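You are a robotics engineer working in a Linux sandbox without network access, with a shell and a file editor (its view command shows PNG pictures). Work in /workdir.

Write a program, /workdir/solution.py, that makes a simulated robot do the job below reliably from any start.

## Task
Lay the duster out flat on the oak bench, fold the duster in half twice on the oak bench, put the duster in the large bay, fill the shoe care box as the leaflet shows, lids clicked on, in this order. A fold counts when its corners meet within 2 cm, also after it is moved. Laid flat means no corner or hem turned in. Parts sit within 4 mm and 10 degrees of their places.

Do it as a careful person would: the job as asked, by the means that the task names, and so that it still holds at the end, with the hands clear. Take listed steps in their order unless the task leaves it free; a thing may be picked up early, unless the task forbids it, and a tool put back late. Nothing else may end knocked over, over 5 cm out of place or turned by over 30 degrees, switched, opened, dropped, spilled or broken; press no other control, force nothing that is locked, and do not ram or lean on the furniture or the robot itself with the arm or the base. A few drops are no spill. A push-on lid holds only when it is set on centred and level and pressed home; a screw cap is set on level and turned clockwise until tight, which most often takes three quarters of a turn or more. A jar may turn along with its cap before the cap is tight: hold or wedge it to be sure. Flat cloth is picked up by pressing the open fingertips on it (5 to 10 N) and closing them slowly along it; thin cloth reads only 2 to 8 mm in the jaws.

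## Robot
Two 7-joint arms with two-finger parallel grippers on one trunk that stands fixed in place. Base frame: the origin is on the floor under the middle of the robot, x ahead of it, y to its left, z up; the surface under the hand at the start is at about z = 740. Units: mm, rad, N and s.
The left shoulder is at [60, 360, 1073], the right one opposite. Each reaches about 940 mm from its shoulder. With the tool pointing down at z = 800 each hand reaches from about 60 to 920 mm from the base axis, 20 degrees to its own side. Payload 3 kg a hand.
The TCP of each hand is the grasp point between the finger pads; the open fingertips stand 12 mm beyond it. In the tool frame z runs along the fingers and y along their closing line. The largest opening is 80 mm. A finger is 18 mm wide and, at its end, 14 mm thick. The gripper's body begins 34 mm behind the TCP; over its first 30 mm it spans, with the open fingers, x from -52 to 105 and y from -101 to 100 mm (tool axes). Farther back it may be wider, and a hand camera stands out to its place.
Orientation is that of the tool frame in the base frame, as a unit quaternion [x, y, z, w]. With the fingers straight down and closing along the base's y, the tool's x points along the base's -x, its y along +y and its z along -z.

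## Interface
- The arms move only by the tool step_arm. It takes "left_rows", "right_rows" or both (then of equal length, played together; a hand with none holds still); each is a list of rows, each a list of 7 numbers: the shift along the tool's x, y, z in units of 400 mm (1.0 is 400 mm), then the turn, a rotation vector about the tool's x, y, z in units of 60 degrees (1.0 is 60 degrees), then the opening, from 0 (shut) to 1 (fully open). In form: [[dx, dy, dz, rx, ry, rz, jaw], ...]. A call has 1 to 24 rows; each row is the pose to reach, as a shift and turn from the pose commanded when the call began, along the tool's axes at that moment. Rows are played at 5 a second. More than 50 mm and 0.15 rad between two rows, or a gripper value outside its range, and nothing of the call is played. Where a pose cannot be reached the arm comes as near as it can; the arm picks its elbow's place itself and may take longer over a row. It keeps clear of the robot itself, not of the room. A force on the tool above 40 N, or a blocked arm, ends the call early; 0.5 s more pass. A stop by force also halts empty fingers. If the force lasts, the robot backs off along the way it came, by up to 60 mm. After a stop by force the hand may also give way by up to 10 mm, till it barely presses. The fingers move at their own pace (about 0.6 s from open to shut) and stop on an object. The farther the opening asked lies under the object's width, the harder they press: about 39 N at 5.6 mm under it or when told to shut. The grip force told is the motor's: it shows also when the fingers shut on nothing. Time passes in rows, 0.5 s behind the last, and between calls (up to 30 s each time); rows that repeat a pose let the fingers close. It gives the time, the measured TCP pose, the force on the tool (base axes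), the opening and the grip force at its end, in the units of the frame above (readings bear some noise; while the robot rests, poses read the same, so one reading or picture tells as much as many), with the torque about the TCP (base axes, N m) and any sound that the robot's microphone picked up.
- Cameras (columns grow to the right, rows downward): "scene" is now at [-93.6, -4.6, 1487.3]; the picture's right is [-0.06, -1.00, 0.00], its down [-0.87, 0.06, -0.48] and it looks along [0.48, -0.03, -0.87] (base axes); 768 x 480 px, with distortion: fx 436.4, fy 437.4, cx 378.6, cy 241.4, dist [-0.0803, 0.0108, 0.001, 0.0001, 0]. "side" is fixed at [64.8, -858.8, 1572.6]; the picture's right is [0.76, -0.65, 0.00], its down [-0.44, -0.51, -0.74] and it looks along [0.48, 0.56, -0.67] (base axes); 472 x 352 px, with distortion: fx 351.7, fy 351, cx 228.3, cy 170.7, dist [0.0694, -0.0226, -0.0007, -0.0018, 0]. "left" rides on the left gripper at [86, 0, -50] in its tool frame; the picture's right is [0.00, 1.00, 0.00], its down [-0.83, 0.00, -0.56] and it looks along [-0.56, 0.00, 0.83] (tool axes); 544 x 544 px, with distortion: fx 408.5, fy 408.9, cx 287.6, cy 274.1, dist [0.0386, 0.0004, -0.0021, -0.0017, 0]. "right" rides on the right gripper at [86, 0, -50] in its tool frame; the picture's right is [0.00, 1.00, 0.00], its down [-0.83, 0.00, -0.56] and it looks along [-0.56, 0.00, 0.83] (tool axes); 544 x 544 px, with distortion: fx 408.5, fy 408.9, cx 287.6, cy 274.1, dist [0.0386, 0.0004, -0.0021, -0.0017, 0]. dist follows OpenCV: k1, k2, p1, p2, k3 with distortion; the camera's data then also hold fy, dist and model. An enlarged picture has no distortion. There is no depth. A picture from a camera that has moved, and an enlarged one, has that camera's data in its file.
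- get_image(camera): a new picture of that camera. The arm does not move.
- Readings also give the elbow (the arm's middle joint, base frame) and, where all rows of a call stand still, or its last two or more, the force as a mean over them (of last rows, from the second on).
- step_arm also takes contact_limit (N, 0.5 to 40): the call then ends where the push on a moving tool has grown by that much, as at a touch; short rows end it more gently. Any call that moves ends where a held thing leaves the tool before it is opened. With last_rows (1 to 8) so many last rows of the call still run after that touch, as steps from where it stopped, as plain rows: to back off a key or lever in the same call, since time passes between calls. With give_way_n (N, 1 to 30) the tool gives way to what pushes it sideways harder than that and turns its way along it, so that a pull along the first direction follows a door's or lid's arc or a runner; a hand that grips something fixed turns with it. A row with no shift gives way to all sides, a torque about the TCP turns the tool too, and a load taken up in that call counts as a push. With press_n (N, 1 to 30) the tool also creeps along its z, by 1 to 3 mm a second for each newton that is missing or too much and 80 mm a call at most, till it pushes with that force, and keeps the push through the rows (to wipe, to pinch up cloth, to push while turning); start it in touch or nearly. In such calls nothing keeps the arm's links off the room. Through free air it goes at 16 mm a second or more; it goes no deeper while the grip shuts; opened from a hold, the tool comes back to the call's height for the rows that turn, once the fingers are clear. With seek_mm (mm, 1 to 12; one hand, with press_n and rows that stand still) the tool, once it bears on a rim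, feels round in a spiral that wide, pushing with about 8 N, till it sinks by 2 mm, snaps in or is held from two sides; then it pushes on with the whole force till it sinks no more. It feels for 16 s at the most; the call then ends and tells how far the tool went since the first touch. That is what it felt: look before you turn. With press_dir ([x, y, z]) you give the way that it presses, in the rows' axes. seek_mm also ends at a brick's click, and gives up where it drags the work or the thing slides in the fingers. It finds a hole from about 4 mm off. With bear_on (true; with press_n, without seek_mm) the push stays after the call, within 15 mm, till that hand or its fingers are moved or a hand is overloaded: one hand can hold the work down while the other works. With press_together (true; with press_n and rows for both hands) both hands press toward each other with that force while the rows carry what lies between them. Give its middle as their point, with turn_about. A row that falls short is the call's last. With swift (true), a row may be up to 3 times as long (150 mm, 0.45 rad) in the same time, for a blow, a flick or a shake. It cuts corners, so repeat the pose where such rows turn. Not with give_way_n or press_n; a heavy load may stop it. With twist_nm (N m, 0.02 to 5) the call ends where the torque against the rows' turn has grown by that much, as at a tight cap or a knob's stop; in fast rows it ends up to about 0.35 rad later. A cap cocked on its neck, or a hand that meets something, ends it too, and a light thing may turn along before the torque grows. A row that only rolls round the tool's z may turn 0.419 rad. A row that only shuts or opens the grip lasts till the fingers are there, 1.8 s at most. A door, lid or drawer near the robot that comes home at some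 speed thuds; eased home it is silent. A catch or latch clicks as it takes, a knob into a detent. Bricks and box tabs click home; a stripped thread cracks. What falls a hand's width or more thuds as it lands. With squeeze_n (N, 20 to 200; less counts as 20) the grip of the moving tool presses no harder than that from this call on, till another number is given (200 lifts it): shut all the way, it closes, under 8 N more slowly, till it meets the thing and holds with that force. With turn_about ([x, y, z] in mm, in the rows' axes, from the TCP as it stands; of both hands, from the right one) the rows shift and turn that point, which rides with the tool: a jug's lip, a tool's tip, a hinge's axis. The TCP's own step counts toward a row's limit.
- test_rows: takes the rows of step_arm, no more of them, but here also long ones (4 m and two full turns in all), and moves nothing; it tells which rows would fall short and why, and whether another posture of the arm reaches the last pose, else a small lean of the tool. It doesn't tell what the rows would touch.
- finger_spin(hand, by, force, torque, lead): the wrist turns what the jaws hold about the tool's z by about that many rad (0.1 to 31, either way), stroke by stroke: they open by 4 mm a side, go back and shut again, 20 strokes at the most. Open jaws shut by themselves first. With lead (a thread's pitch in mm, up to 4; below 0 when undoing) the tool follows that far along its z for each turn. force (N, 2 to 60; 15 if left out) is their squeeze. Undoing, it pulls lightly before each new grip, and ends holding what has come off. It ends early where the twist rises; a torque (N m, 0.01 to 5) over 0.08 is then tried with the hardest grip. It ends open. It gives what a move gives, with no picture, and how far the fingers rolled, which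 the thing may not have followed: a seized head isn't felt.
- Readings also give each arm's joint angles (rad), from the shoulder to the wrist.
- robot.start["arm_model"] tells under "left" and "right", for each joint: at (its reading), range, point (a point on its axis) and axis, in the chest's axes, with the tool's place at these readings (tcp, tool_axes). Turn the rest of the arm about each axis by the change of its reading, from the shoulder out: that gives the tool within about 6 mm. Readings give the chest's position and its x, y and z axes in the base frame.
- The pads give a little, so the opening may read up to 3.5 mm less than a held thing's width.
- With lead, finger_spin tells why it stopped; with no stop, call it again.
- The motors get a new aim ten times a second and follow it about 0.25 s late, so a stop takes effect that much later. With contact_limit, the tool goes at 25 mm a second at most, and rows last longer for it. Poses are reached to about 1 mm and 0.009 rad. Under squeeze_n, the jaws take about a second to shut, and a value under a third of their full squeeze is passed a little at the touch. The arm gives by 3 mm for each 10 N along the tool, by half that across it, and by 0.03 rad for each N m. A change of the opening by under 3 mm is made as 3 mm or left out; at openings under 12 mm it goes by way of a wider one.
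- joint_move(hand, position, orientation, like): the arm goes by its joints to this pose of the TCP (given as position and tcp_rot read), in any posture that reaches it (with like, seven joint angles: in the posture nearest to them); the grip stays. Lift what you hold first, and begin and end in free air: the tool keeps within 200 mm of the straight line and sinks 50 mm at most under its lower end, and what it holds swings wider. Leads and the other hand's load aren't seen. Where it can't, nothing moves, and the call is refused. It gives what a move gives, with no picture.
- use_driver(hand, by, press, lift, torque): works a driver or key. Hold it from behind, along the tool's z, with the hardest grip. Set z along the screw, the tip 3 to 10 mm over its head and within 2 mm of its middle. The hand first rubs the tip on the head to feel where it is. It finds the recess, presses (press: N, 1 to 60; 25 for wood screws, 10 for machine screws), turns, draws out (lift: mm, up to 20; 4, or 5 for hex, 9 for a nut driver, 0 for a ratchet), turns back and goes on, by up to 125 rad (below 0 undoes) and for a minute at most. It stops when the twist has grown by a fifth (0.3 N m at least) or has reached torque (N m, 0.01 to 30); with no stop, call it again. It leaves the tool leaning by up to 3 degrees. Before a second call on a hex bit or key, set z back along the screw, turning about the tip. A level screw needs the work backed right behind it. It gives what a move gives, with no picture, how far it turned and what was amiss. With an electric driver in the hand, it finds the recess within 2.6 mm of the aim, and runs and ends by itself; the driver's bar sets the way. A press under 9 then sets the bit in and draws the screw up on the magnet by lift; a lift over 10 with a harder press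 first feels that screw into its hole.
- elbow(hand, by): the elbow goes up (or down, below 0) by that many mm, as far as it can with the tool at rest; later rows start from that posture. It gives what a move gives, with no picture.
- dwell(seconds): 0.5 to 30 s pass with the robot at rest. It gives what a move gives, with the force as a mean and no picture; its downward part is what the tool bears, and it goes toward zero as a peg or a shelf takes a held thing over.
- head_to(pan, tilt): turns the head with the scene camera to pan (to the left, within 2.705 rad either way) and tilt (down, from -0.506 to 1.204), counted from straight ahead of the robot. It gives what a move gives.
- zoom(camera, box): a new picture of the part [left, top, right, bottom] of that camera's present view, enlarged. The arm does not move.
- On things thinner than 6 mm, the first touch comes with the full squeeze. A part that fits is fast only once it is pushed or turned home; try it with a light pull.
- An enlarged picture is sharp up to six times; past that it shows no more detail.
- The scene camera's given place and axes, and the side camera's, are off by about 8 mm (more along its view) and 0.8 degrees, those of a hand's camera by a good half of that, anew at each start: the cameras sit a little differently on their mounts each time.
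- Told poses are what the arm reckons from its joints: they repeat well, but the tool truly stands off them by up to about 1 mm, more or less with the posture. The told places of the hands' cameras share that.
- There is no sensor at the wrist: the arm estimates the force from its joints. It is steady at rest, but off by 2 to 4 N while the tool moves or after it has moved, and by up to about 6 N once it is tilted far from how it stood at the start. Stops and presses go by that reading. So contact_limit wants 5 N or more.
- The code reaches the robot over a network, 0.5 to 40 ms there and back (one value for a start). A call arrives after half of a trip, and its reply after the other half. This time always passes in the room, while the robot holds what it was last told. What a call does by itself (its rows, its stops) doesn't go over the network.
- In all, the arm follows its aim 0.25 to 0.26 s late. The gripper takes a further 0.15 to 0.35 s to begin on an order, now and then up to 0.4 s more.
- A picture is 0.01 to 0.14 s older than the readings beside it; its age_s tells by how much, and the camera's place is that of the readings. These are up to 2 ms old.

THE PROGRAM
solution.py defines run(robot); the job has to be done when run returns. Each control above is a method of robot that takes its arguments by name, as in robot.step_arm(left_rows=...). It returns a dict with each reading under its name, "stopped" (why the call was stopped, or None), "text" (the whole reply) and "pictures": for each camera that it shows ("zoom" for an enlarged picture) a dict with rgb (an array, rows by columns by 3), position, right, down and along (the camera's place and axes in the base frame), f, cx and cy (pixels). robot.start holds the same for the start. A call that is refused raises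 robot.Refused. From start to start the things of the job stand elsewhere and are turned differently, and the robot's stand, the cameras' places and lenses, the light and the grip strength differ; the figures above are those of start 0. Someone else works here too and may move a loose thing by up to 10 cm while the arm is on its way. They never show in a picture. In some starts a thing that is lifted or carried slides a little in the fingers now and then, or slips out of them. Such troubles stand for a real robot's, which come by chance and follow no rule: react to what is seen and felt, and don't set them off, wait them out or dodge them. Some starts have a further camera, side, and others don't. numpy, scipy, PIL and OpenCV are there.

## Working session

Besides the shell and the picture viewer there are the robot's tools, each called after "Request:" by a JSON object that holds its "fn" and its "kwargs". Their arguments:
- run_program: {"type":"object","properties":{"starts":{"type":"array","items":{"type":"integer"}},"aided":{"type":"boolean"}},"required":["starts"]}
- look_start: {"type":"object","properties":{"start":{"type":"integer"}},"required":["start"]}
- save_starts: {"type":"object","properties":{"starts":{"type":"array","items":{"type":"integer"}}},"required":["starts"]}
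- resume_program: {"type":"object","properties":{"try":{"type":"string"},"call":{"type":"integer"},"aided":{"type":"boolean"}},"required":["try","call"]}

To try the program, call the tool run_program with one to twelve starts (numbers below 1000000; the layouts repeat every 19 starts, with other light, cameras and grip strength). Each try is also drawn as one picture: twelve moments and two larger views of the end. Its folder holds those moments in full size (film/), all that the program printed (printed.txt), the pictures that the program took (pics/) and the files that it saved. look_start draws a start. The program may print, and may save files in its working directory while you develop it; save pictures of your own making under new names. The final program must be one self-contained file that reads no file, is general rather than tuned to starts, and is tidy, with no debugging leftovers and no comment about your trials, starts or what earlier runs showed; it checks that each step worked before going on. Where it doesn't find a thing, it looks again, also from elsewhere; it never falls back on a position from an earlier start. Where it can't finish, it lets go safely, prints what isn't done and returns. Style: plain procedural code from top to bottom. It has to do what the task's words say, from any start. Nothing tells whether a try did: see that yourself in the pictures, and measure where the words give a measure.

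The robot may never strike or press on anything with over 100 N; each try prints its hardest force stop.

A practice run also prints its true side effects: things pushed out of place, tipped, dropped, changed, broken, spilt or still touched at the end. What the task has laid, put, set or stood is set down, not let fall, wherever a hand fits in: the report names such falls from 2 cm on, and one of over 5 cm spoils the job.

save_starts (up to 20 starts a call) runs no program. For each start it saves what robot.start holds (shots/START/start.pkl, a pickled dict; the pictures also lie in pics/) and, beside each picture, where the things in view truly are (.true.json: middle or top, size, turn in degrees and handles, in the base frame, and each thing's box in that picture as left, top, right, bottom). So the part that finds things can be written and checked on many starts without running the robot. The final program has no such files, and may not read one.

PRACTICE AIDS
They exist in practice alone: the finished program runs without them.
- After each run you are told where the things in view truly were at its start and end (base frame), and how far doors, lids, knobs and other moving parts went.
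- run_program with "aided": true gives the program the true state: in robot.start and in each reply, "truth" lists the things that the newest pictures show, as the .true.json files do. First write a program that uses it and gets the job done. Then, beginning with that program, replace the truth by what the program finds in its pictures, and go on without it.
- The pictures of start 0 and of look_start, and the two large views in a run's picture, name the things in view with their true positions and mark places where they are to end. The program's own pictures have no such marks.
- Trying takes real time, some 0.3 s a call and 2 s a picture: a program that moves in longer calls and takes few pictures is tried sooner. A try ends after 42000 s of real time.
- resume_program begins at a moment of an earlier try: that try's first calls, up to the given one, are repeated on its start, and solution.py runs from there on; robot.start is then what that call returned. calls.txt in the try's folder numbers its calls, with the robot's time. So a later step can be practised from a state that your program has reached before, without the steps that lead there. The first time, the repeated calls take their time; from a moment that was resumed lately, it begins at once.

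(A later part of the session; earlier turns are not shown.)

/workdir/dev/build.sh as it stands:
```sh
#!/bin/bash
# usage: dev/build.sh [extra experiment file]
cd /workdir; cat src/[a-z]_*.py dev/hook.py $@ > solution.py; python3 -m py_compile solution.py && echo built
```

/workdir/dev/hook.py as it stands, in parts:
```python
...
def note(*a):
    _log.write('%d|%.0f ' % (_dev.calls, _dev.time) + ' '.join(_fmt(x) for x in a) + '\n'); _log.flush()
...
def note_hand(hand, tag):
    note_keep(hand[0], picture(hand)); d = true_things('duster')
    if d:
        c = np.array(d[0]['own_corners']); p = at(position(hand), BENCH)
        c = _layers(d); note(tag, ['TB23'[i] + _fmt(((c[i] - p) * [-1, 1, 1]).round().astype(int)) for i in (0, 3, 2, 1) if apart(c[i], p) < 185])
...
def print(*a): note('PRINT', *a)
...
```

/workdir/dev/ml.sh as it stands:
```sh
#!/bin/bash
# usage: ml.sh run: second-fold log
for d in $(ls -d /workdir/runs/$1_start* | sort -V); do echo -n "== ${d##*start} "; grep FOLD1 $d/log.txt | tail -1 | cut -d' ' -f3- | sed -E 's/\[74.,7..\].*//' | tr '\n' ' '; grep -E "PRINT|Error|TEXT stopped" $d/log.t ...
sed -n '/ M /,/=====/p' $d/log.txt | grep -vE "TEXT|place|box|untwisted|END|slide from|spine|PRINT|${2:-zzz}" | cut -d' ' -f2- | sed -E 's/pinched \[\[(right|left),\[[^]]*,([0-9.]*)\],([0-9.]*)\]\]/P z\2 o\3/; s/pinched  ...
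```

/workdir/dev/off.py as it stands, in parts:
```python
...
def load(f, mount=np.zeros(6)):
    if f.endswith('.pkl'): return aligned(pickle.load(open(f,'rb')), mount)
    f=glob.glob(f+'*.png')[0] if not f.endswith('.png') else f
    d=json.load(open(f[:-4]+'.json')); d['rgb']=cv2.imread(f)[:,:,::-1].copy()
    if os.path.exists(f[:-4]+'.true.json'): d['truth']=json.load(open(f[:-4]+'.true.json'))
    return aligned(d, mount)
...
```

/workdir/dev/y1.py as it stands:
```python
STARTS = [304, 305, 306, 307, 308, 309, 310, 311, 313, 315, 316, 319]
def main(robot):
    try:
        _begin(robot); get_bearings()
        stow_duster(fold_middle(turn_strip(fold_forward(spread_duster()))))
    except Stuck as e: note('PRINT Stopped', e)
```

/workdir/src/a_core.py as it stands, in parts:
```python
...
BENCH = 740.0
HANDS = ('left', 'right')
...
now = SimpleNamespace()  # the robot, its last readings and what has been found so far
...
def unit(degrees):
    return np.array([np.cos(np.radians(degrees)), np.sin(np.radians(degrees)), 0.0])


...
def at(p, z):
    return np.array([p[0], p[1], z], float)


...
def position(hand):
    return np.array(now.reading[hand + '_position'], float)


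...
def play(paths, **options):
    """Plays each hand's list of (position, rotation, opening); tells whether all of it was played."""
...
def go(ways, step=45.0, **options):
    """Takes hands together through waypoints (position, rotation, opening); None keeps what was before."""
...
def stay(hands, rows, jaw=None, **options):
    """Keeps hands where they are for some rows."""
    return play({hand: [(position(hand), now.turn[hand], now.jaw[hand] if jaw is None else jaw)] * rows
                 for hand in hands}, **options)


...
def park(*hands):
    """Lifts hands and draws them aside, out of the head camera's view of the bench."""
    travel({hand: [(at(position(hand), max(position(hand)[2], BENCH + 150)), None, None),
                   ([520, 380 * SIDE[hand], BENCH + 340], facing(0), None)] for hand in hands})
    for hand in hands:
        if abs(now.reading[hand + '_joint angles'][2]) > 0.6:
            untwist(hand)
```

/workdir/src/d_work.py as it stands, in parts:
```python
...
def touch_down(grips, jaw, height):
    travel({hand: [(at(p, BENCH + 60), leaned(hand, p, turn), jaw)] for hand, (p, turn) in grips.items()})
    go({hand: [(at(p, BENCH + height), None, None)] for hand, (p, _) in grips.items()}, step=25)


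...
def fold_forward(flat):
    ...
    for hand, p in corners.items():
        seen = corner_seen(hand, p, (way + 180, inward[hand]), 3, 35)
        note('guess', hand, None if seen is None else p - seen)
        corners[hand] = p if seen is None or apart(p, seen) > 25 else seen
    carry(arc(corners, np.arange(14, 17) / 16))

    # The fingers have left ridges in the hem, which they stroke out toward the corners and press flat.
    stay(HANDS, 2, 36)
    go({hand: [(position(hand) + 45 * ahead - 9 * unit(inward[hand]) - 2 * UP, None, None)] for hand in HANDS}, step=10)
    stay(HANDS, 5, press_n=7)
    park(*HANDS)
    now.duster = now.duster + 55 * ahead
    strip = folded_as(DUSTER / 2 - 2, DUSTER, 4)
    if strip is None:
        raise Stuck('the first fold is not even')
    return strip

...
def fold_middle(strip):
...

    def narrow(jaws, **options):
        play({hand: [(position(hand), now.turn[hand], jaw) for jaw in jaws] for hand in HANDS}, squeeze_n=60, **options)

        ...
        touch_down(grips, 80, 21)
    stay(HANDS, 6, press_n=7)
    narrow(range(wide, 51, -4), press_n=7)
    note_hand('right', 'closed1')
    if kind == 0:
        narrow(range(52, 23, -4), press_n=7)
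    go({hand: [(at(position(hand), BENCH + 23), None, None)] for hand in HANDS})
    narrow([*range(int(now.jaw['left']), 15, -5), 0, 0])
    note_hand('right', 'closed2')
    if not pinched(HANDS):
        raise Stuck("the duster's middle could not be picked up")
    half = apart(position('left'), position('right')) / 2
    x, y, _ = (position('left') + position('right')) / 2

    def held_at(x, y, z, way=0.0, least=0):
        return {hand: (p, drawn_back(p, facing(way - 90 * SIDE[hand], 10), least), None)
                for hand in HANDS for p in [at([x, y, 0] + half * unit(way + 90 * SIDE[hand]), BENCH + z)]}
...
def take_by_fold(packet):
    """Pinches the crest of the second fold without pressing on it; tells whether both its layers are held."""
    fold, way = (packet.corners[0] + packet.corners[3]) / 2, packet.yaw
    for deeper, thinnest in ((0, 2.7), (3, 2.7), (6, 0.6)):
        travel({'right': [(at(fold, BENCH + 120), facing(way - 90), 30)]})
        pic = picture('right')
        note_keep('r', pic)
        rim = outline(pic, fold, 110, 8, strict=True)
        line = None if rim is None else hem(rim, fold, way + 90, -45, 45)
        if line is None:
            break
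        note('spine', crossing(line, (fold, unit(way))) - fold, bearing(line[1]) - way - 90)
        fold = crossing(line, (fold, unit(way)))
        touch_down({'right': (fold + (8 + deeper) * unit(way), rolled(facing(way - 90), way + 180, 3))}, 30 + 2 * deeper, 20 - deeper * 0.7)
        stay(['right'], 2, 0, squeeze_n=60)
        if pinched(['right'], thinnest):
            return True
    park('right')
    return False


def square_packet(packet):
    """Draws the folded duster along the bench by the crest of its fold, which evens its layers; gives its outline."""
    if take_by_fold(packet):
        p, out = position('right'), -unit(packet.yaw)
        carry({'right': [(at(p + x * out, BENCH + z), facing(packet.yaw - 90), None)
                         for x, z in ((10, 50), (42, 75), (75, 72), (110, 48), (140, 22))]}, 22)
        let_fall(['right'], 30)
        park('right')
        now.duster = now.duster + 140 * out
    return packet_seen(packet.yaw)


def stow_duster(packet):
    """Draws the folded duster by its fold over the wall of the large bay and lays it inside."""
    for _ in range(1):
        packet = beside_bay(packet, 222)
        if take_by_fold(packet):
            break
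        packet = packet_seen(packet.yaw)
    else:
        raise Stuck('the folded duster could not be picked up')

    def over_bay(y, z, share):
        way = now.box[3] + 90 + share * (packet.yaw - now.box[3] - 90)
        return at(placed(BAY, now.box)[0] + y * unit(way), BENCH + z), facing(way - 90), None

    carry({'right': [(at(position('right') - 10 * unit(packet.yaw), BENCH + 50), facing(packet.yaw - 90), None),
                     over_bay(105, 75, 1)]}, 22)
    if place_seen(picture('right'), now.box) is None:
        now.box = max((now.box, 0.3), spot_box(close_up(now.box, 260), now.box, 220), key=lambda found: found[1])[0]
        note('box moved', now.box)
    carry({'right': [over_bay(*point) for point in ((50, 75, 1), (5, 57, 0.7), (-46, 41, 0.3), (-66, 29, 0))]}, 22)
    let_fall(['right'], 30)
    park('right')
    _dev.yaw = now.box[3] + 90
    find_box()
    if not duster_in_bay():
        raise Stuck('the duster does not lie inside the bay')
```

```bash
cd /workdir && dev/ml.sh 053 | cut -c1-200 | head -90; python3 -c "import mujoco" ; nproc
```

```text
== 209 L[1,-5,13] R[2,1,3]   TEXT stopped in row 4 (left hand): the force on the tool p;PRINT Stopped the duster does not lie inside the bay;M 80 False 6 true-est 0.23; closed [[756.4,5.0,6.0],[756.2,
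  P 5.0 4.9; hang [T[12,-17,36],3[-6,-11,36],2[-8,11,20],B[-28,7,36]]
  [4.8,4.5]; landed2 [T[117,-18,2],3[115,-16,1],2[118,13,2],B[104,0,1]]
  S30/30[[3,-1,1],[-11,16,0],[3,29,1]] (131,171,154,153],21,-1]
  S30/30[[3,-1,1],[-11,16,0],[3,29,1]] (148,162,151,157],10,83]
  P z760.2 o2.2; bay S46/45[[-12,-14,3],[-1,15,0],[7,27,9]]
  
== 210 L[-1,-3,14] R[10,-4,1] M 80 True 6 true-est -0.75; closed [[756.3,22.9,5.8],[755.5,22.3,6.7]]
  closed2 [T[118,-18,2],3[111,-21,1],2[-116,-15,7],B[-111,-14,19]]
  P 5.2 4.0; hang [T[10,-20,35],3[1,-17,37],2[-10,-8,32],B[-23,-9,39]]
  [4.7,4.0]; landed2 [T[116,-17,2],3[113,-17,1],2[113,-8,1],B[95,-18,1]]
  S21/21[[3,0,1],[-18,-1,0],[0,9,0]] (150,146,157,146],7,1]
  S21/21[[3,-1,1],[-18,-2,0],[0,8,0]] (151,150,155,146],12,96]
  P z759.4 o3.8; bay S8/8[[0,-2,2],[1,2,-1],[1,6,1]]; 
== 211 L[0,-7,12] R[5,-2,1] M 56 True 6 true-est 0.56; closed [[756.1,23.2,6.0],[755.6,24.0,5.9]]
  closed2 [T[131,-2,2],3[127,-4,1],2[-128,-9,1],B[-117,-8,13]]
  P 6.5 5.1; hang [T[7,-16,27],3[1,-6,17],2[-7,-10,17],B[-24,-11,37]]
  [4.3,5.1]; landed2 [T[129,-2,3],3[129,-2,1],2[125,-9,1],B[101,-17,1]]
  S32/32[[-1,0,2],[-29,-14,0],[-4,-7,0]] (139,160,161,146],10,-3]
  S31/31[[-1,-1,3],[-28,-13,0],[-5,-6,0]] (144,159,159,146],10,76]
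  P z759.3 o3.2; bay S9/9[[-1,-2,1],[-6,-6,-3],[-1,-5,-2]]
  
== 212 L[-3,-5,11] R[0,4,0] PRINT Stopped the duster does not lie folded in four;M 56 False 5 true-est 0.85; closed [[756.9,2.8,6.5],[755.0,4.2,3.6]]; closed2 [T[112,-31,1],3[127,-17,1],2[-132,-9,1],B
  P 2.8 4.2; hang [T[8,-22,32],3[-21,43,3],2[-33,80,1],B[-43,11,26]]
  [2.8,4.2]; landed2 [T[115,-29,1],3[150,52,1],2[164,80,1],B[103,16,1]]
  OPEN 0.33 [[654,-38,741],[592,27,741],[606,72,741],[639,-9,741]] None
  
== 213 PRINT Stopped the duster does not lie flat;
== 214 L[-5,-7,12] R[1,5,0] PRINT Stopped the duster does not lie folded in four;M 68 True 4 true-est 1.2; closed [[756.4,21.8,4.3],[755.1,22.0,4.0]]
  closed2 [T[119,-12,1],3[131,4,1],2[-115,-22,1],B[-119,-15,13]]
  P 3.8 4.1; hang [T[12,-18,35],3[5,20,8],2[-10,-19,34],B[-22,-11,35]]
  [3.8,4.1]; landed2 [T[117,-18,1],3[140,14,3],2[107,-22,1],B[86,-7,1]]
  S58/58[[-25,-31,-2],[-55,-18,-2],[-35,-34,-2]] (138,157,180,145],21,-3]
  S57/57[[-24,-30,-2],[-54,-18,-2],[-34,-34,-2]] (140,165,181,154],25,82]
  S57/57[[-24,-30,-2],[-54,-18,-2],[-34,-34,-2]] (136,165,181,150],25,82]
  
== 215 L[-3,-7,12] R[1,0,1] M 80 False 6 true-est -1.5; closed [[756.8,4.2,7.1],[755.7,4.2,8.7]]; closed2 [T[111,-18,1],3[113,-16,1],2[-117,-18,1],B[-115,-13,13]]
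  P 4.2 4.2; hang [T[14,-18,39],3[5,0,25],2[1,-6,22],B[-22,-8,37]]
  [4.2,4.2]; landed2 [T[114,-18,1],3[125,-4,2],2[125,-3,1],B[84,-5,1]]
  S40/40[[-21,-17,-2],[-40,-2,-2],[0,1,-2]] (156,151,155,148],11,1]
  S40/40[[-22,-17,-2],[-40,0,-2],[0,1,-2]] (149,166,164,148],15,64]
  P z759.6 o1.8; bay S38/38[[-29,-25,-5],[-23,-18,-5],[1,-2,-2]]
  
== 216 L[-5,-9,12] R[0,6,0] M 80 True 6 true-est 1.8; closed [[756.1,22.1,6.2],[755.7,23.0,4.7]]
  closed2 [T[116,-19,1],3[115,-13,1],2[-115,-26,1],B[-116,-18,13]]
  P 6.2 2.9; hang [T[16,-16,34],3[6,-4,33],2[2,-22,34],B[-22,-8,35]]
  [6.2,3.1]; landed2 [T[117,-19,2],3[117,-10,3],2[115,-17,1],B[104,-9,1]]
  S20/20[[-3,-6,0],[-7,-12,-3],[2,-20,-2]] (153,161,149,147],7,-6]
  S20/20[[-3,-5,0],[-8,-13,-3],[2,-20,-2]] (150,170,154,146],12,62]
  P z760.2 o2.9; bay S26/26[[-2,-7,0],[10,-15,-7],[18,-19,-3]]
  
== 218 L[-3,-8,12] R[2,-1,3] M 56 True 6 true-est 2.1; closed [[756.3,23.3,5.3],[755.9,23.1,8.1]]
  closed2 [T[130,0,3],3[129,-2,1],2[-125,-11,1],B[-117,-9,12]]
  P 4.0 4.8; hang [T[14,0,21],3[2,-1,17],2[-6,-8,18],B[-26,-10,36]]
  [4.0,4.6]; landed2 [T[129,1,5],3[130,-1,1],2[125,-9,1],B[85,-6,1]]
  S45/45[[-2,2,4],[-45,-1,0],[-5,-7,0]] (143,151,160,147],7,-3]
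  S44/44[[-1,1,3],[-44,-3,-1],[-4,-7,-1]] (143,156,159,147],7,71]
  P z761.5 o3.5; bay S11/9[[-2,1,2],[-8,-4,-5],[-2,-5,-1]]
  
== 220 L[3,-2,8] R[10,-1,0][750,741] [[300,148,304,145],4,0]   TEXT stopped in row 4 (left hand): the force on the tool p;M 56 False 5 true-est 0.74; closed [[756.4,9.5,4.7],[755.6,2.0,4.9]]; closed2 
  P 9.5 2.0; hang [T[5,-23,28],3[-6,-9,16],2[-18,-14,19],B[-29,-20,37]]
  [6.7,2.0]; landed2 [T[130,-18,3],3[132,-11,1],2[125,-20,1],B[98,-29,1]]
  S38/38[[0,-8,1],[-31,-21,0],[-6,-11,0]] (148,165,163,148],11,5]
  S38/38[[-2,-7,1],[-33,-20,0],[-7,-10,0]] (141,179,166,152],13,64]
  P z760.4 o2.0; bay S37/37[[-28,-24,-1],[-26,-22,-2],[-1,-10,-2]]
  
== 221 L[-1,-6,12] R[3,4,0] M 80 True 9 true-est 0.31; closed [[756.6,24.1,8.7],[755.3,24.3,7.6]]
  closed2 [T[116,-21,1],3[112,-17,1],2[-112,-24,1],B[-112,-19,13]]
  P 6.5 4.2; hang [T[29,-27,46],3[18,-17,42],2[-8,-13,28],B[-19,-7,39]]
  [4.0,4.2]; landed2 [T[115,-23,1],3[111,-19,1],2[114,-15,1],B[96,-17,1]]
  S18/18[[2,-4,0],[-6,5,0],[11,8,0]] (161,154,142,145],4,4]
  S18/18[[1,-4,0],[-7,4,0],[11,7,1]] (148,163,150,147],12,61]
  P z759.7 o3.4; bay S8/8[[1,-3,1],[2,5,-1],[3,5,1]]; 
== 224 L[-3,-4,12] R[-1,5,0] M 68 True 4 true-est 0.90; closed [[756.6,22.8,4.3],[755.7,23.6,4.2]]
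  closed2 [T[119,-13,1],3[125,-3,1],2[-114,-21,1],B[-117,-16,13]]
  P 4.2 3.6; hang [T[16,-15,36],3[3,3,20],2[-2,-20,34],B[-23,-12,35]]
  [4.2,3.6]; landed2 [T[118,-15,1],3[123,-2,1],2[109,-21,1],B[98,-22,1]]
  S25/25[[-13,-15,0],[-19,-16,-3],[-9,-15,-2]] (140,145,154,151],13,0]
  S25/25[[-13,-16,0],[-19,-16,-3],[-9,-16,-2]] (143,162,157,154],10,67]
  P z763.0 o3.6; bay S18/18[[-12,-14,-1],[-10,-13,-4],[-7,-15,-2]]
  
2
```

```bash
cd /workdir && sed -n '/^def fold_middle/,/^def packet_seen/p' dev/d_work_056.py.txt; ls runs/053_start211 | head -30; grep -n "def fold_middle" -A32 runs/053_start211/solution.py 2>/dev/null | head -60; sed -n 1,60p runs/059_start311/log.txt | cut -c1-200
```

```text
def fold_middle(strip):
    """Lifts the strip by its middle, so that its halves hang together, lays them down and gives the outline."""
    narrow, height = ((24, 30), (13, 18), (13, 28))[variant() % 3]
    note('M', narrow, height, 'true-est', (np.mean(true_things('duster')[0]['own_corners'], 0) - strip.middle)[0])
    way, width = strip.yaw, strip.sides[1::2].mean()
    middle = strip.middle + (width / 2 - 72) * unit(way + 90)
    touch_down({hand: (middle + 52.5 * unit(way + 90 * SIDE[hand]), facing(way - 90 * SIDE[hand], 10)) for hand in HANDS}, 80, 21)
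    stay(HANDS, 6, press_n=7)
    note('moments', [(now.reading[hand + '_moment'][1], force(hand)[2], np.degrees(rotation(hand).apply([0, 1, 0])[2])) for hand in HANDS])
    play({hand: [(position(hand), now.turn[hand], jaw) for jaw in (80, narrow)] for hand in HANDS}, press_n=7, squeeze_n=60)
    note_hand('left', 'closed1')
    go({hand: [(at(position(hand), BENCH + height), None, max(narrow, opening(hand)))] for hand in HANDS})
    stay(HANDS, 2, 0, squeeze_n=60)
    note_hand('left', 'closed2')
    if not pinched(HANDS):
        raise Stuck("the duster's middle could not be picked up")
    half = apart(position('left'), position('right')) / 2

    def held_at(middle, z, way=0.0):
        return {hand: (p, drawn_back(p, facing(way - 90 * SIDE[hand], 10)), None)
                for hand in HANDS for p in [at(middle + half * unit(way + 90 * SIDE[hand]), BENCH + z)]}

    middle, top, ahead = (position('left') + position('right')) / 2, work_place() + [20, 0, 0], unit(0)
    carry(together(held_at(middle, 90, way), held_at(middle, 145 + height, way), *[held_at(top, 145 + height)] * 4), 25)
    note_hand('left', 'hang'); note([opening(hand) for hand in HANDS])
    carry(together(*(held_at(top - back * ahead, z) for back, z in ((0, 115 + height), (150, 75), (182, 45), (200, 28)))), 18)
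    note_hand('left', 'landed2')
    let_fall(HANDS, 36)
    go({hand: [(position(hand) + [0, 30 * SIDE[hand], 40], None, 80)] for hand in HANDS})
    park(*HANDS)
    now.duster = at(top - 160 * ahead, BENCH)
    return packet_seen(0)


def packet_seen(yaw):
calls.txt
film
film.png
log.txt
my_027s.pkl
my_030l.pkl
my_036s.pkl
my_039r.pkl
my_056s.pkl
my_058l.pkl
my_059r.pkl
my_065l.pkl
my_066r.pkl
my_074s.pkl
my_083s.pkl
my_089l.pkl
my_093l.pkl
my_095l.pkl
my_102s.pkl
my_111s.pkl
my_113r.pkl
my_119b.pkl
my_124s.pkl
pics
printed.txt
solution.py
state_102.pkl
1056:def fold_middle(strip):
1057-    """Lifts the strip by its middle, so that its halves hang together, lays them down and gives the outline."""
1058-    jaw, staged, press = ((80, False, 6), (80, True, 6), (56, True, 6), (56, False, 5), (80, True, 9), (68, True, 4))[variant() % 6]
1059-    note('M', jaw, staged, press, 'true-est', (np.mean(true_things('duster')[0]['own_corners'], 0) - strip.middle)[0])
1060-    way, width = strip.yaw, strip.sides[1::2].mean()
1061-    middle = strip.middle + (width / 2 - 72) * unit(way + 90)
1062-    touch_down({hand: (middle + 52.5 * unit(way + 90 * SIDE[hand]), facing(way - 90 * SIDE[hand], 10)) for hand in HANDS}, jaw, 21)
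1063-    play({hand: [(position(hand), now.turn[hand], wide) for wide in [jaw] * 6 + [24 * staged]] for hand in HANDS},
1064-         press_n=press, squeeze_n=60)
1065-    note('closed', [(position(hand)[2], opening(hand), force(hand)[2]) for hand in HANDS])
1066-    if staged or max(opening(hand) for hand in HANDS) > 14:
1067-        go({hand: [(at(position(hand), BENCH + 20), None, max(24, opening(hand)))] for hand in HANDS})
1068-        stay(HANDS, 2, 0, squeeze_n=60)
1069-    note_hand('left', 'closed2')
1070-    if not pinched(HANDS):
1071-        raise Stuck("the duster's middle could not be picked up")
1072-    half = apart(position('left'), position('right')) / 2
1073-
1074-    def held_at(middle, z, way=0.0):
1075-        return {hand: (p, drawn_back(p, facing(way - 90 * SIDE[hand], 10)), None)
1076-                for hand in HANDS for p in [at(middle + half * unit(way + 90 * SIDE[hand]), BENCH + z)]}
1077-
1078-    middle, top, ahead = (position('left') + position('right')) / 2, work_place() + [20, 0, 0], unit(0)
1079-    carry(together(held_at(middle, 90, way), held_at(middle, 165, way), *[held_at(top, 165)] * 4), 25)
1080-    note_hand('left', 'hang'); note([opening(hand) for hand in HANDS])
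1081-    way = [(25, 135), (70, 100), (120, 60), (160, 36), (185, 28)]
1082-    carry(together(*(held_at(top - back * ahead, z) for back, z in way)), 18)
1083-    note_hand('left', 'landed2')
1084-    if variant() >= 6:
1085-        stay(HANDS, 2, 36)
1086-        go({hand: [(position(hand) - 55 * ahead - 2 * UP, None, None)] for hand in HANDS}, step=10)
1087-    let_fall(HANDS, 36)
1088-    go({hand: [(position(hand) + [0, 30 * SIDE[hand], 40], None, 80)] for hand in HANDS})
5|3 spot tin [79,78,55]
5|3 spot lid [77,77,69]
5|3 box [523.5,-336.5,740.0,-27.7] 0.71
23|20 mount [6.1,1.9,2.0] [1.3,-0.08,-0.01] 30 err 18.3
23|20 mount [6.1,1.9,2.1] [1.3,0.02,0.06] 29 err 18.2
23|20 mount [1.2,4.6,6.0] [-5.6,1.1,3.5] 26 err 17.1
23|20 mount [0.98,4.6,6.2] [-5.4,1.7,2.8] 25 err 17.2
24|29 mount [0.05,-2.9,20.8] [-3.1,7.9,-4.2] 11 err 1.6
26|29 spot brush [57]
26|29 spot dauber [69,66]
26|29 found [521.4,-344.2,740.0,-27.2] [black,brown,cream] [black,cream] {('tin', 'brown'): [492.7, 378.9, 766.1, 0.0], ('tin', 'black'): [491.6, 228.7, 765.8, 0.0], ('tin', 'cream'): [491.9, 304.0, 7
30|40 corner tip [0.61,146.7,126.2,-171.9] [1.1,136.3] [501.8,-126.3,759.9] true-est [c0[2,-1,-3]]
33|44 pinched [[left,[493.0,-121.3,756.0],1.7]]
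39|51 corner tip [0.23,106.2,57.0,155.2] [1.8,106.4] [435.9,-140.4,743.6] true-est [c3[0,0,-3]]
42|56 pinched [[right,[436.9,-120.3,754.2],2.5]]
45|64 span 254.1
54|82 untwisted left [-0.04,-0.27,0.00,2.3,-0.00,1.1,-0.05]
57|82 OPEN 0.98 [[591,151,741],[298,155,741],[290,-136,748],[580,-134,741]] [[299,295,290,292],6,-1]
59|85 corner left [293.9,157.7,742.0] true-est [c1[4,-3,-1]]
60|85 corner right [288.9,-132.9,742.0] true-est [c2[1,-3,6]]
63|90 pinched [[left,[306.0,141.5,753.9],2.2],[right,[302.0,-116.9,754.2],1.7]]
64|90   TEXT stopped in row 1 (left hand): the force on the tool passed its limit at 40 N (the readings are from after the stop); the commanded pose is now the measured one
67|94 corner left [572.8,153.0,742.0] true-est [c0[4,-1,-1]]
67|94 guess left [-4.8,4.5,0.00]
68|94 corner right [562.0,-133.2,742.0] true-est [c3[0,-1,-1]]
68|94 guess right [6.1,-3.9,0.00]
76|104 FOLD1 L[-9,5,12] R[1,1,2][741,741] [[148,294,148,297],6,-1]
79|112 slide from 755.0 7.0 -89.1
85|120 FOLD1 L[4,9,12] R[0,0,2][741,741] [[297,144,301,150],6,0]
85|120 M 1 true-est -0.42
87|126   TEXT stopped in row 2 (left hand): the arm was blocked (arm near the other arm); the commanded pose is now the measured one
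87|126   miss left [0.28,1.2,11.7] 0.00
87|126   miss right [1.6,-0.45,12.8] 0.01
88|128   TEXT the right forearm leant on something, up to 20 N
89|130   TEXT the right forearm leant on something, up to 35 N / hardest press of base, trunk or arm so far: 34 N
90|130 closed1 [T[135,-25,3],3[134,-24,1],2[-125,-25,1],B[-129,-16,13]]
91|131   TEXT the left forearm leant on something, up to 25 N / hardest press of base, trunk or arm so far: 34 N
92|136   TEXT the left forearm leant on something, up to 25 N / hardest press of base, trunk or arm so far: 34 N
93|136 closed2 [T[118,-31,1],3[126,-25,1],2[-127,-21,1],B[-131,-12,13]]
93|136 pinched [[left,[430.2,56.4,761.8],3.4],[right,[432.4,-46.6,760.4],4.2]]
94|136   TEXT the right forearm leant on something, up to 19 N / hardest press of base, trunk or arm so far: 34 N
95|138   TEXT the right forearm leant on something, up to 19 N / hardest press of base, trunk or arm so far: 34 N / stopped in row 8 (left hand): the arm was blocked (arm near the other arm); the comm
95|138   miss left [217.9,-1.9,-9.7] 0.71
95|138   miss right [215.2,2.2,-12.1] 0.71
95|138 PRINT Stopped the duster slipped or caught
95|138 END real 1289.7
```

```bash
cd /workdir && sed -n 76,90p runs/059_start311/calls.txt | cut -c1-250; ls runs/059_start311/film; python3 - <<'E'
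import pickle
for s in (311,304,310):
    import glob
    f=sorted(glob.glob(f'runs/059_start{s}/my_*.pkl'))
    print(s,[x[-9:] for x in f])
d=pickle.load(open(f[0],'rb')); print(d.keys())
E
grep -h "untwisted" runs/059_start3*/log.txt | cut -c1-100 | head -30
```

```text
76 104.5 s zoom
77 109.7 s step_arm
78 110.9 s step_arm
79 112.4 s step_arm
80 116.4 s step_arm
81 117.3 s step_arm
82 120.5 s step_arm
83 120.5 s get_image
84 120.7 s zoom
85 120.9 s zoom
86 124.7 s step_arm
87 125.8 s step_arm
88 127.5 s step_arm
89 130.1 s step_arm
90 130.1 s get_image
00_0s.png
01_9s.png
02_29s.png
03_40s.png
04_52s.png
05_69s.png
06_80s.png
07_87s.png
08_100s.png
09_116s.png
10_128s.png
11_138s.png
311 ['_027s.pkl', '_030l.pkl', '_036s.pkl', '_039r.pkl', '_057s.pkl', '_059l.pkl', '_060r.pkl', '_067l.pkl', '_068r.pkl', '_076s.pkl', '_085s.pkl', '_090r.pkl', '_093r.pkl']
304 ['_027s.pkl', '_030l.pkl', '_036s.pkl', '_039r.pkl', '_056s.pkl', '_058l.pkl', '_059r.pkl', '_065l.pkl', '_066r.pkl', '_075s.pkl', '_084s.pkl', '_089r.pkl', '_093r.pkl', '_097r.pkl', '_099r.pkl', '_106s.pkl', '_116s.pkl', '_118r.pkl', '_124r.pkl', '_130r.pkl', '_136b.pkl', '_141s.pkl', '_143s.pkl', '_145s.pkl']
310 ['_027s.pkl', '_030l.pkl', '_037s.pkl', '_040r.pkl', '_057s.pkl', '_059l.pkl', '_060r.pkl', '_066l.pkl', '_067r.pkl', '_076s.pkl', '_085s.pkl', '_090r.pkl', '_094r.pkl', '_098r.pkl', '_100r.pkl', '_107s.pkl', '_117s.pkl', '_119r.pkl', '_125r.pkl', '_131r.pkl', '_137b.pkl', '_142s.pkl', '_144s.pkl', '_146s.pkl']
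dict_keys(['position', 'right', 'down', 'along', 'f', 'cx', 'cy', 'age_s', 'rgb', 'at', 'axes', 'oak', 'truth'])
72|106 untwisted left [-0.03,-0.27,-0.01,2.3,-0.01,1.1,-0.04]
103|161 untwisted left [-0.02,-0.27,-0.02,2.3,-0.01,1.1,-0.04]
113|179 untwisted right [-0.01,-0.27,-0.03,2.3,-0.01,1.1,-0.04]
104|174 untwisted left [-0.02,-0.27,-0.02,2.3,-0.00,1.1,-0.04]
72|102 untwisted left [-0.01,-0.27,-0.02,2.3,-0.01,1.1,-0.02]
102|154 untwisted left [-0.03,-0.27,-0.02,2.3,0.00,1.1,-0.04]
72|104 untwisted left [-0.01,-0.27,-0.02,2.3,-0.01,1.1,-0.02]
101|156 untwisted left [-0.06,-0.27,0.01,2.3,0.00,1.1,-0.04]
111|175 untwisted right [-0.02,-0.26,-0.02,2.3,-0.01,1.1,-0.03]
72|103 untwisted left [-0.02,-0.27,-0.03,2.4,-0.01,1.1,-0.04]
105|162 untwisted left [-0.06,-0.27,0.02,2.3,0.01,1.1,-0.05]
115|179 untwisted right [-0.01,-0.27,-0.03,2.3,-0.01,1.1,-0.04]
73|110 untwisted left [-0.01,-0.26,-0.02,2.3,-0.01,1.1,-0.04]
104|175 untwisted left [-0.02,-0.27,-0.02,2.3,-0.01,1.1,-0.04]
114|192 untwisted right [-0.01,-0.27,-0.03,2.3,-0.01,1.1,-0.03]
54|82 untwisted left [-0.04,-0.27,0.00,2.3,-0.00,1.1,-0.05]
72|98 untwisted left [-0.01,-0.27,-0.03,2.3,-0.01,1.1,-0.03]
105|156 untwisted left [-0.07,-0.27,0.02,2.3,0.01,1.1,-0.05]
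129|189 untwisted right [-0.01,-0.26,-0.02,2.3,-0.01,1.1,-0.03]
25|32 untwisted left [-0.01,-0.27,-0.03,2.3,-0.01,1.1,-0.04]
73|107 untwisted right [-0.02,-0.26,-0.02,2.3,-0.01,1.1,-0.04]
103|163 untwisted left [-0.03,-0.27,-0.02,2.3,-0.00,1.1,-0.04]
113|181 untwisted right [-0.03,-0.27,-0.02,2.3,-0.00,1.1,-0.04]
25|33 untwisted left [-0.05,-0.27,0.01,2.3,-0.00,1.1,-0.04]
73|111 untwisted right [-0.02,-0.27,-0.02,2.3,-0.00,1.1,-0.04]
103|166 untwisted left [-0.03,-0.27,-0.01,2.3,-0.01,1.1,-0.04]
```

View /workdir/runs/059_start311/film.png

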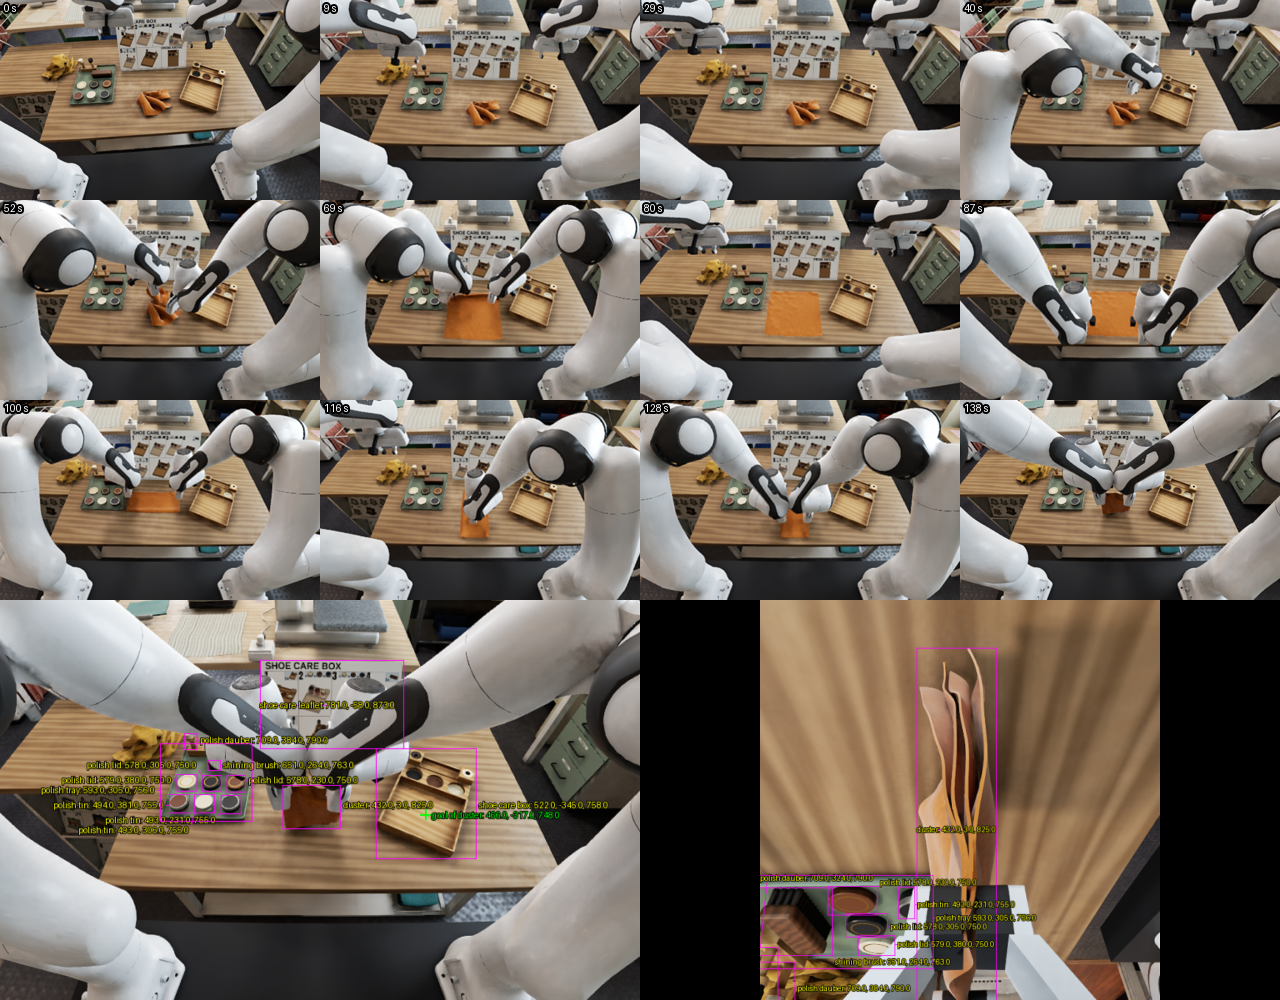

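```bash
cd /workdir && for s in 304 305 306 307 308 309 310 313 315 316 319; do echo "== $s"; sed -n '/span/,/FOLD1/p' runs/059_start$s/log.txt | grep -vE "untwisted|box|span" | cut -d' ' -f2- | sed -E 's/,742.0\]/]/; s/true-est //; s/corner //' | cut -c1-130 | tr '\n' ';' ; echo; done
```

```text
== 304
OPEN 0.98 [[573,156,745],[282,145,741],[288,-149,748],[579,-129,741]] [[297,297,292,296],7,2];left [280.0,146.0] [c1[2,-1,-1]];right [286.1,-148.1] [c2[2,-1,6]];pinched [[left,[292.4,130.9,753.6],2.3],[right,[297.7,-132.3,754.6],2.0]];left [555.1,157.4] [c0[1,-2,1]];guess left [-1.5,1.3,0.00];right [560.0,-137.8] [c3[-1,6,-1]];guess right [5.6,-0.67,0.00];FOLD1 L[-14,-10,18] R[-2,-12,0][742,741] [[148,302,154,295],7,0];
== 305
OPEN 1.0 [[673,36,742],[381,33,741],[382,-262,748],[675,-248,741]] [[297,297,292,297],7,1];left [379.9,36.9] [c1[1,-4,-1]];right [382.3,-260.4] [c2[0,-2,6]];pinched [[left,[393.3,20.9,753.6],2.5],[right,[395.8,-245.2,753.9],2.0]];left [657.6,40.5] [c0[-1,-5,0]];guess left [-4.9,1.6,0.00];right [659.0,-257.5] [c3[-2,4,-1]];guess right [0.38,2.7,0.00];FOLD1 L[-6,3,12] R[2,-1,1][741,741] [[149,295,157,300],7,0];
== 306
OPEN 0.98 [[673,190,748],[383,180,741],[387,-114,749],[680,-95,741]] [[296,297,293,295],9,2];left [380.1,182.3] [c1[3,-2,-1]];right [387.5,-111.6] [c2[0,-2,7]];pinched [[left,[393.8,167.5,753.9],2.5],[right,[400.3,-95.7,754.9],2.0]];left [654.4,192.4] [c0[2,0,5]];guess left [-0.23,1.7,0.00];right [667.1,-99.1] [c3[-1,3,-1]];guess right [-3.4,-3.4,0.00];FOLD1 L[-2,-6,12] R[-2,-8,0][742,741] [[146,301,159,297],6,1];
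== 307
OPEN 0.99 [[670,137,743],[381,129,741],[385,-165,748],[677,-145,741]] [[297,295,294,296],6,2];left [378.4,131.7] [c1[3,-3,-1]];right [383.7,-163.6] [c2[1,-1,6]];pinched [[left,[391.3,116.6,753.7],2.3],[right,[395.6,-148.1,754.0],1.7]];left [659.0,142.4] [c0[1,-5,0]];guess left [-6.5,-1.8,0.00];right [660.4,-150.2] [c3[-1,2,-1]];guess right [1.4,-3.8,0.00];FOLD1 L[-10,7,11] R[2,2,0][742,741] [[151,298,148,299],9,2];
== 308
OPEN 0.99 [[621,168,741],[331,160,741],[335,-134,748],[628,-116,741]] [[297,297,295,296],5,2];left [326.6,162.3] [c1[4,-2,-1]];right [336.2,-132.3] [c2[-1,-2,6]];pinched [[left,[340.1,148.3,753.7],2.4],[right,[350.5,-116.2,758.2],4.3]];left [604.1,176.9] [c0[0,-4,-1]];guess left [-0.74,-2.8,0.00];right [616.7,-116.0] [c3[-2,2,-1]];guess right [-4.4,-6.9,0.00];FOLD1 L[-2,-4,12] R[1,-2,1][741,741] [[144,293,157,297],5,2];
== 309
OPEN 0.98 [[629,183,741],[339,183,741],[334,-111,747],[626,-101,741]] [[294,294,292,296],5,0];left [338.2,185.9] [c1[1,-3,-1]];right [331.6,-108.3] [c2[2,-3,5]];  TEXT stopped in row 4 (left hand): the force on the tool passed its limit at 40 N (the readings are from after the stop); the co;pinched [[left,[349.5,170.5,753.3],2.5],[right,[343.9,-92.4,754.0],1.8]];left [616.3,184.7] [c0[-1,-2,-1]];guess left [-4.5,0.75,0.00];right [609.6,-105.9] [c3[-1,2,-1]];guess right [-1.5,-3.0,0.00];FOLD1 L[-5,2,12] R[4,0,0][741,741] [[140,291,154,299],7,1];
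== 310
OPEN 0.99 [[573,183,755],[286,173,741],[296,-122,745],[582,-100,741]] [[293,292,293,296],8,3];left [283.0,172.0] [c1[3,1,-1]];right [295.3,-118.5] [c2[1,-4,3]];pinched [[left,[294.9,157.2,753.8],2.4],[right,[307.5,-102.9,754.1],2.2]];left [559.4,181.4] [c0[-2,2,11]];guess left [0.35,6.9,0.00];right [568.9,-100.5] [c3[-2,-3,-1]];guess right [1.6,-2.8,0.00];FOLD1 L[2,-4,12] R[22,7,0][742,741] [[143,283,145,299],6,5];
== 313
OPEN 0.99 [[621,187,743],[330,177,741],[337,-117,748],[628,-95,741]] [[296,298,293,297],6,2];left [329.6,181.4] [c1[0,-4,-1]];right [337.0,-114.9] [c2[0,-2,6]];pinched [[left,[342.2,166.2,753.8],2.6],[right,[348.3,-98.6,754.2],2.0]];left [609.1,190.4] [c0[0,-6,0]];guess left [-5.5,3.8,0.00];right [610.6,-104.0] [c3[-3,3,-1]];guess right [3.5,0.13,0.00];FOLD1 L[-5,0,11] R[3,-4,0][741,741] [[146,296,157,298],8,-1];
== 315
OPEN 0.99 [[573,96,747],[281,88,743],[285,-206,748],[578,-189,741]] [[299,298,293,297],9,2];left [279.9,88.4] [c1[1,0,1]];right [284.2,-204.8] [c2[1,-1,6]];pinched [[left,[292.9,73.6,753.8],2.0],[right,[295.9,-189.3,753.8],2.0]];left [555.9,99.8] [c0[1,-2,2]];guess left [-2.5,0.63,0.00];right [561.7,-194.3] [c3[0,2,-1]];guess right [2.1,-2.8,0.00];FOLD1 L[-7,1,1] R[1,2,2][743,741] [[146,296,152,299],7,-2];
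== 316
OPEN 0.99 [[580,24,741],[290,19,741],[292,-274,748],[583,-261,741]] [[296,294,290,296],6,2];left [287.2,19.0] [c1[3,0,-1]];right [290.9,-271.4] [c2[1,-3,6]];pinched [[left,[300.5,4.1,753.8],2.6],[right,[302.2,-255.6,755.9],1.9]];left [563.3,27.3] [c0[3,-2,-1]];guess left [-2.8,1.9,0.00];right [566.2,-263.9] [c3[0,0,-1]];guess right [3.7,-1.1,0.00];FOLD1 L[-6,6,12] R[3,2,0][741,741] [[146,296,152,296],7,0];
== 319
OPEN 0.99 [[701,182,741],[411,176,741],[412,-119,747],[704,-104,741]] [[298,297,292,297],6,1];left [408.3,180.3] [c1[3,-4,-1]];right [411.4,-117.1] [c2[1,-2,5]];pinched [[left,[421.0,164.9,753.3],2.2],[right,[423.8,-101.3,754.0],1.8]];left [688.6,188.7] [c0[1,-7,-1]];guess left [-6.8,-1.1,0.00];right [690.0,-104.6] [c3[-2,1,-1]];guess right [-0.65,-4.8,0.00];FOLD1 L[-11,5,13] R[1,1,2][741,741] [[147,299,149,300],6,-3];
```

```bash
cd /workdir && cp src/d_work.py dev/d_work_059.py.txt && python3 - <<'E'
import re
s=open('src/d_work.py').read()
a=s.index("    def narrow(jaws, **options):"); b=s.index("    note_hand('right', 'closed2')")
s=s[:a]+'''    # The fingers raise a low pleat while they press, and shut on it only when they are off the cloth.
    least, pace, height = ((28, 4, 19), (24, 4, 20), (26, 30, 20))[kind]
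    touch_down(grips, 56, 21)
    note('joints', *[now.reading[hand + '_joint angles'] for hand in HANDS])
    play({hand: [(position(hand), now.turn[hand], jaw) for jaw in [56] * 6 + [*range(56 - pace, least - 1, -pace)]] for hand in HANDS},
         press_n=7, squeeze_n=60)
    note_hand('right', 'closed1')
    go({hand: [(at(position(hand), BENCH + height), None, None)] for hand in HANDS})
    stay(HANDS, 2, 0, squeeze_n=60)
'''+s[b:]
a=s.index("def square_packet"); b=s.index("def stow_duster")
s=s[:a]+s[b:]
s=s.replace("45 * ahead - 9 * unit(inward[hand])","45 * ahead - 3 * unit(inward[hand])")
s=s.replace("((0, 2.7), (3, 2.7), (6, 0.6))","((0, 2.6), (3, 2.6), (6, 0.6))")
open('src/d_work.py','w').write(s)
s=open('src/a_core.py').read()
s=s.replace("[2]) > 0.6:","[2]) > 0.3:")
open('src/a_core.py','w').write(s)
s=open('dev/y1.py').read()
s=re.sub(r"STARTS = .*","STARTS = [323, 324, 325, 326, 327, 328, 329, 330, 332, 334, 335, 338]",s)
open('dev/y1.py','w').write(s)
E
dev/build.sh dev/y1.py; N=8 P=0.1 timeout 300 python3 dev/stub.py 049_start133 323 325 2>&1 | tail -8 | cut -c1-200
```

```text
built
88|115 slide from 763.0 0.00 -95.7
91|123 OPEN 0.27 [[504,-127,757],[449,-74,741],[364,-21,741],[402,-136,746]] [[147,149,147,149],3,84]
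93|124 spine [0.00,0.00,0.00] 0.00
96|127 pinched [[right,[504.2,-251.6,760.0],2.5]]
100|131 OPEN 0.27 [[504,-127,757],[449,-74,741],[364,-21,741],[402,-136,746]] [[147,149,147,149],3,84]
100|131 PRINT Stopped the folded duster could not be picked up
100|131 END real 13.0
```

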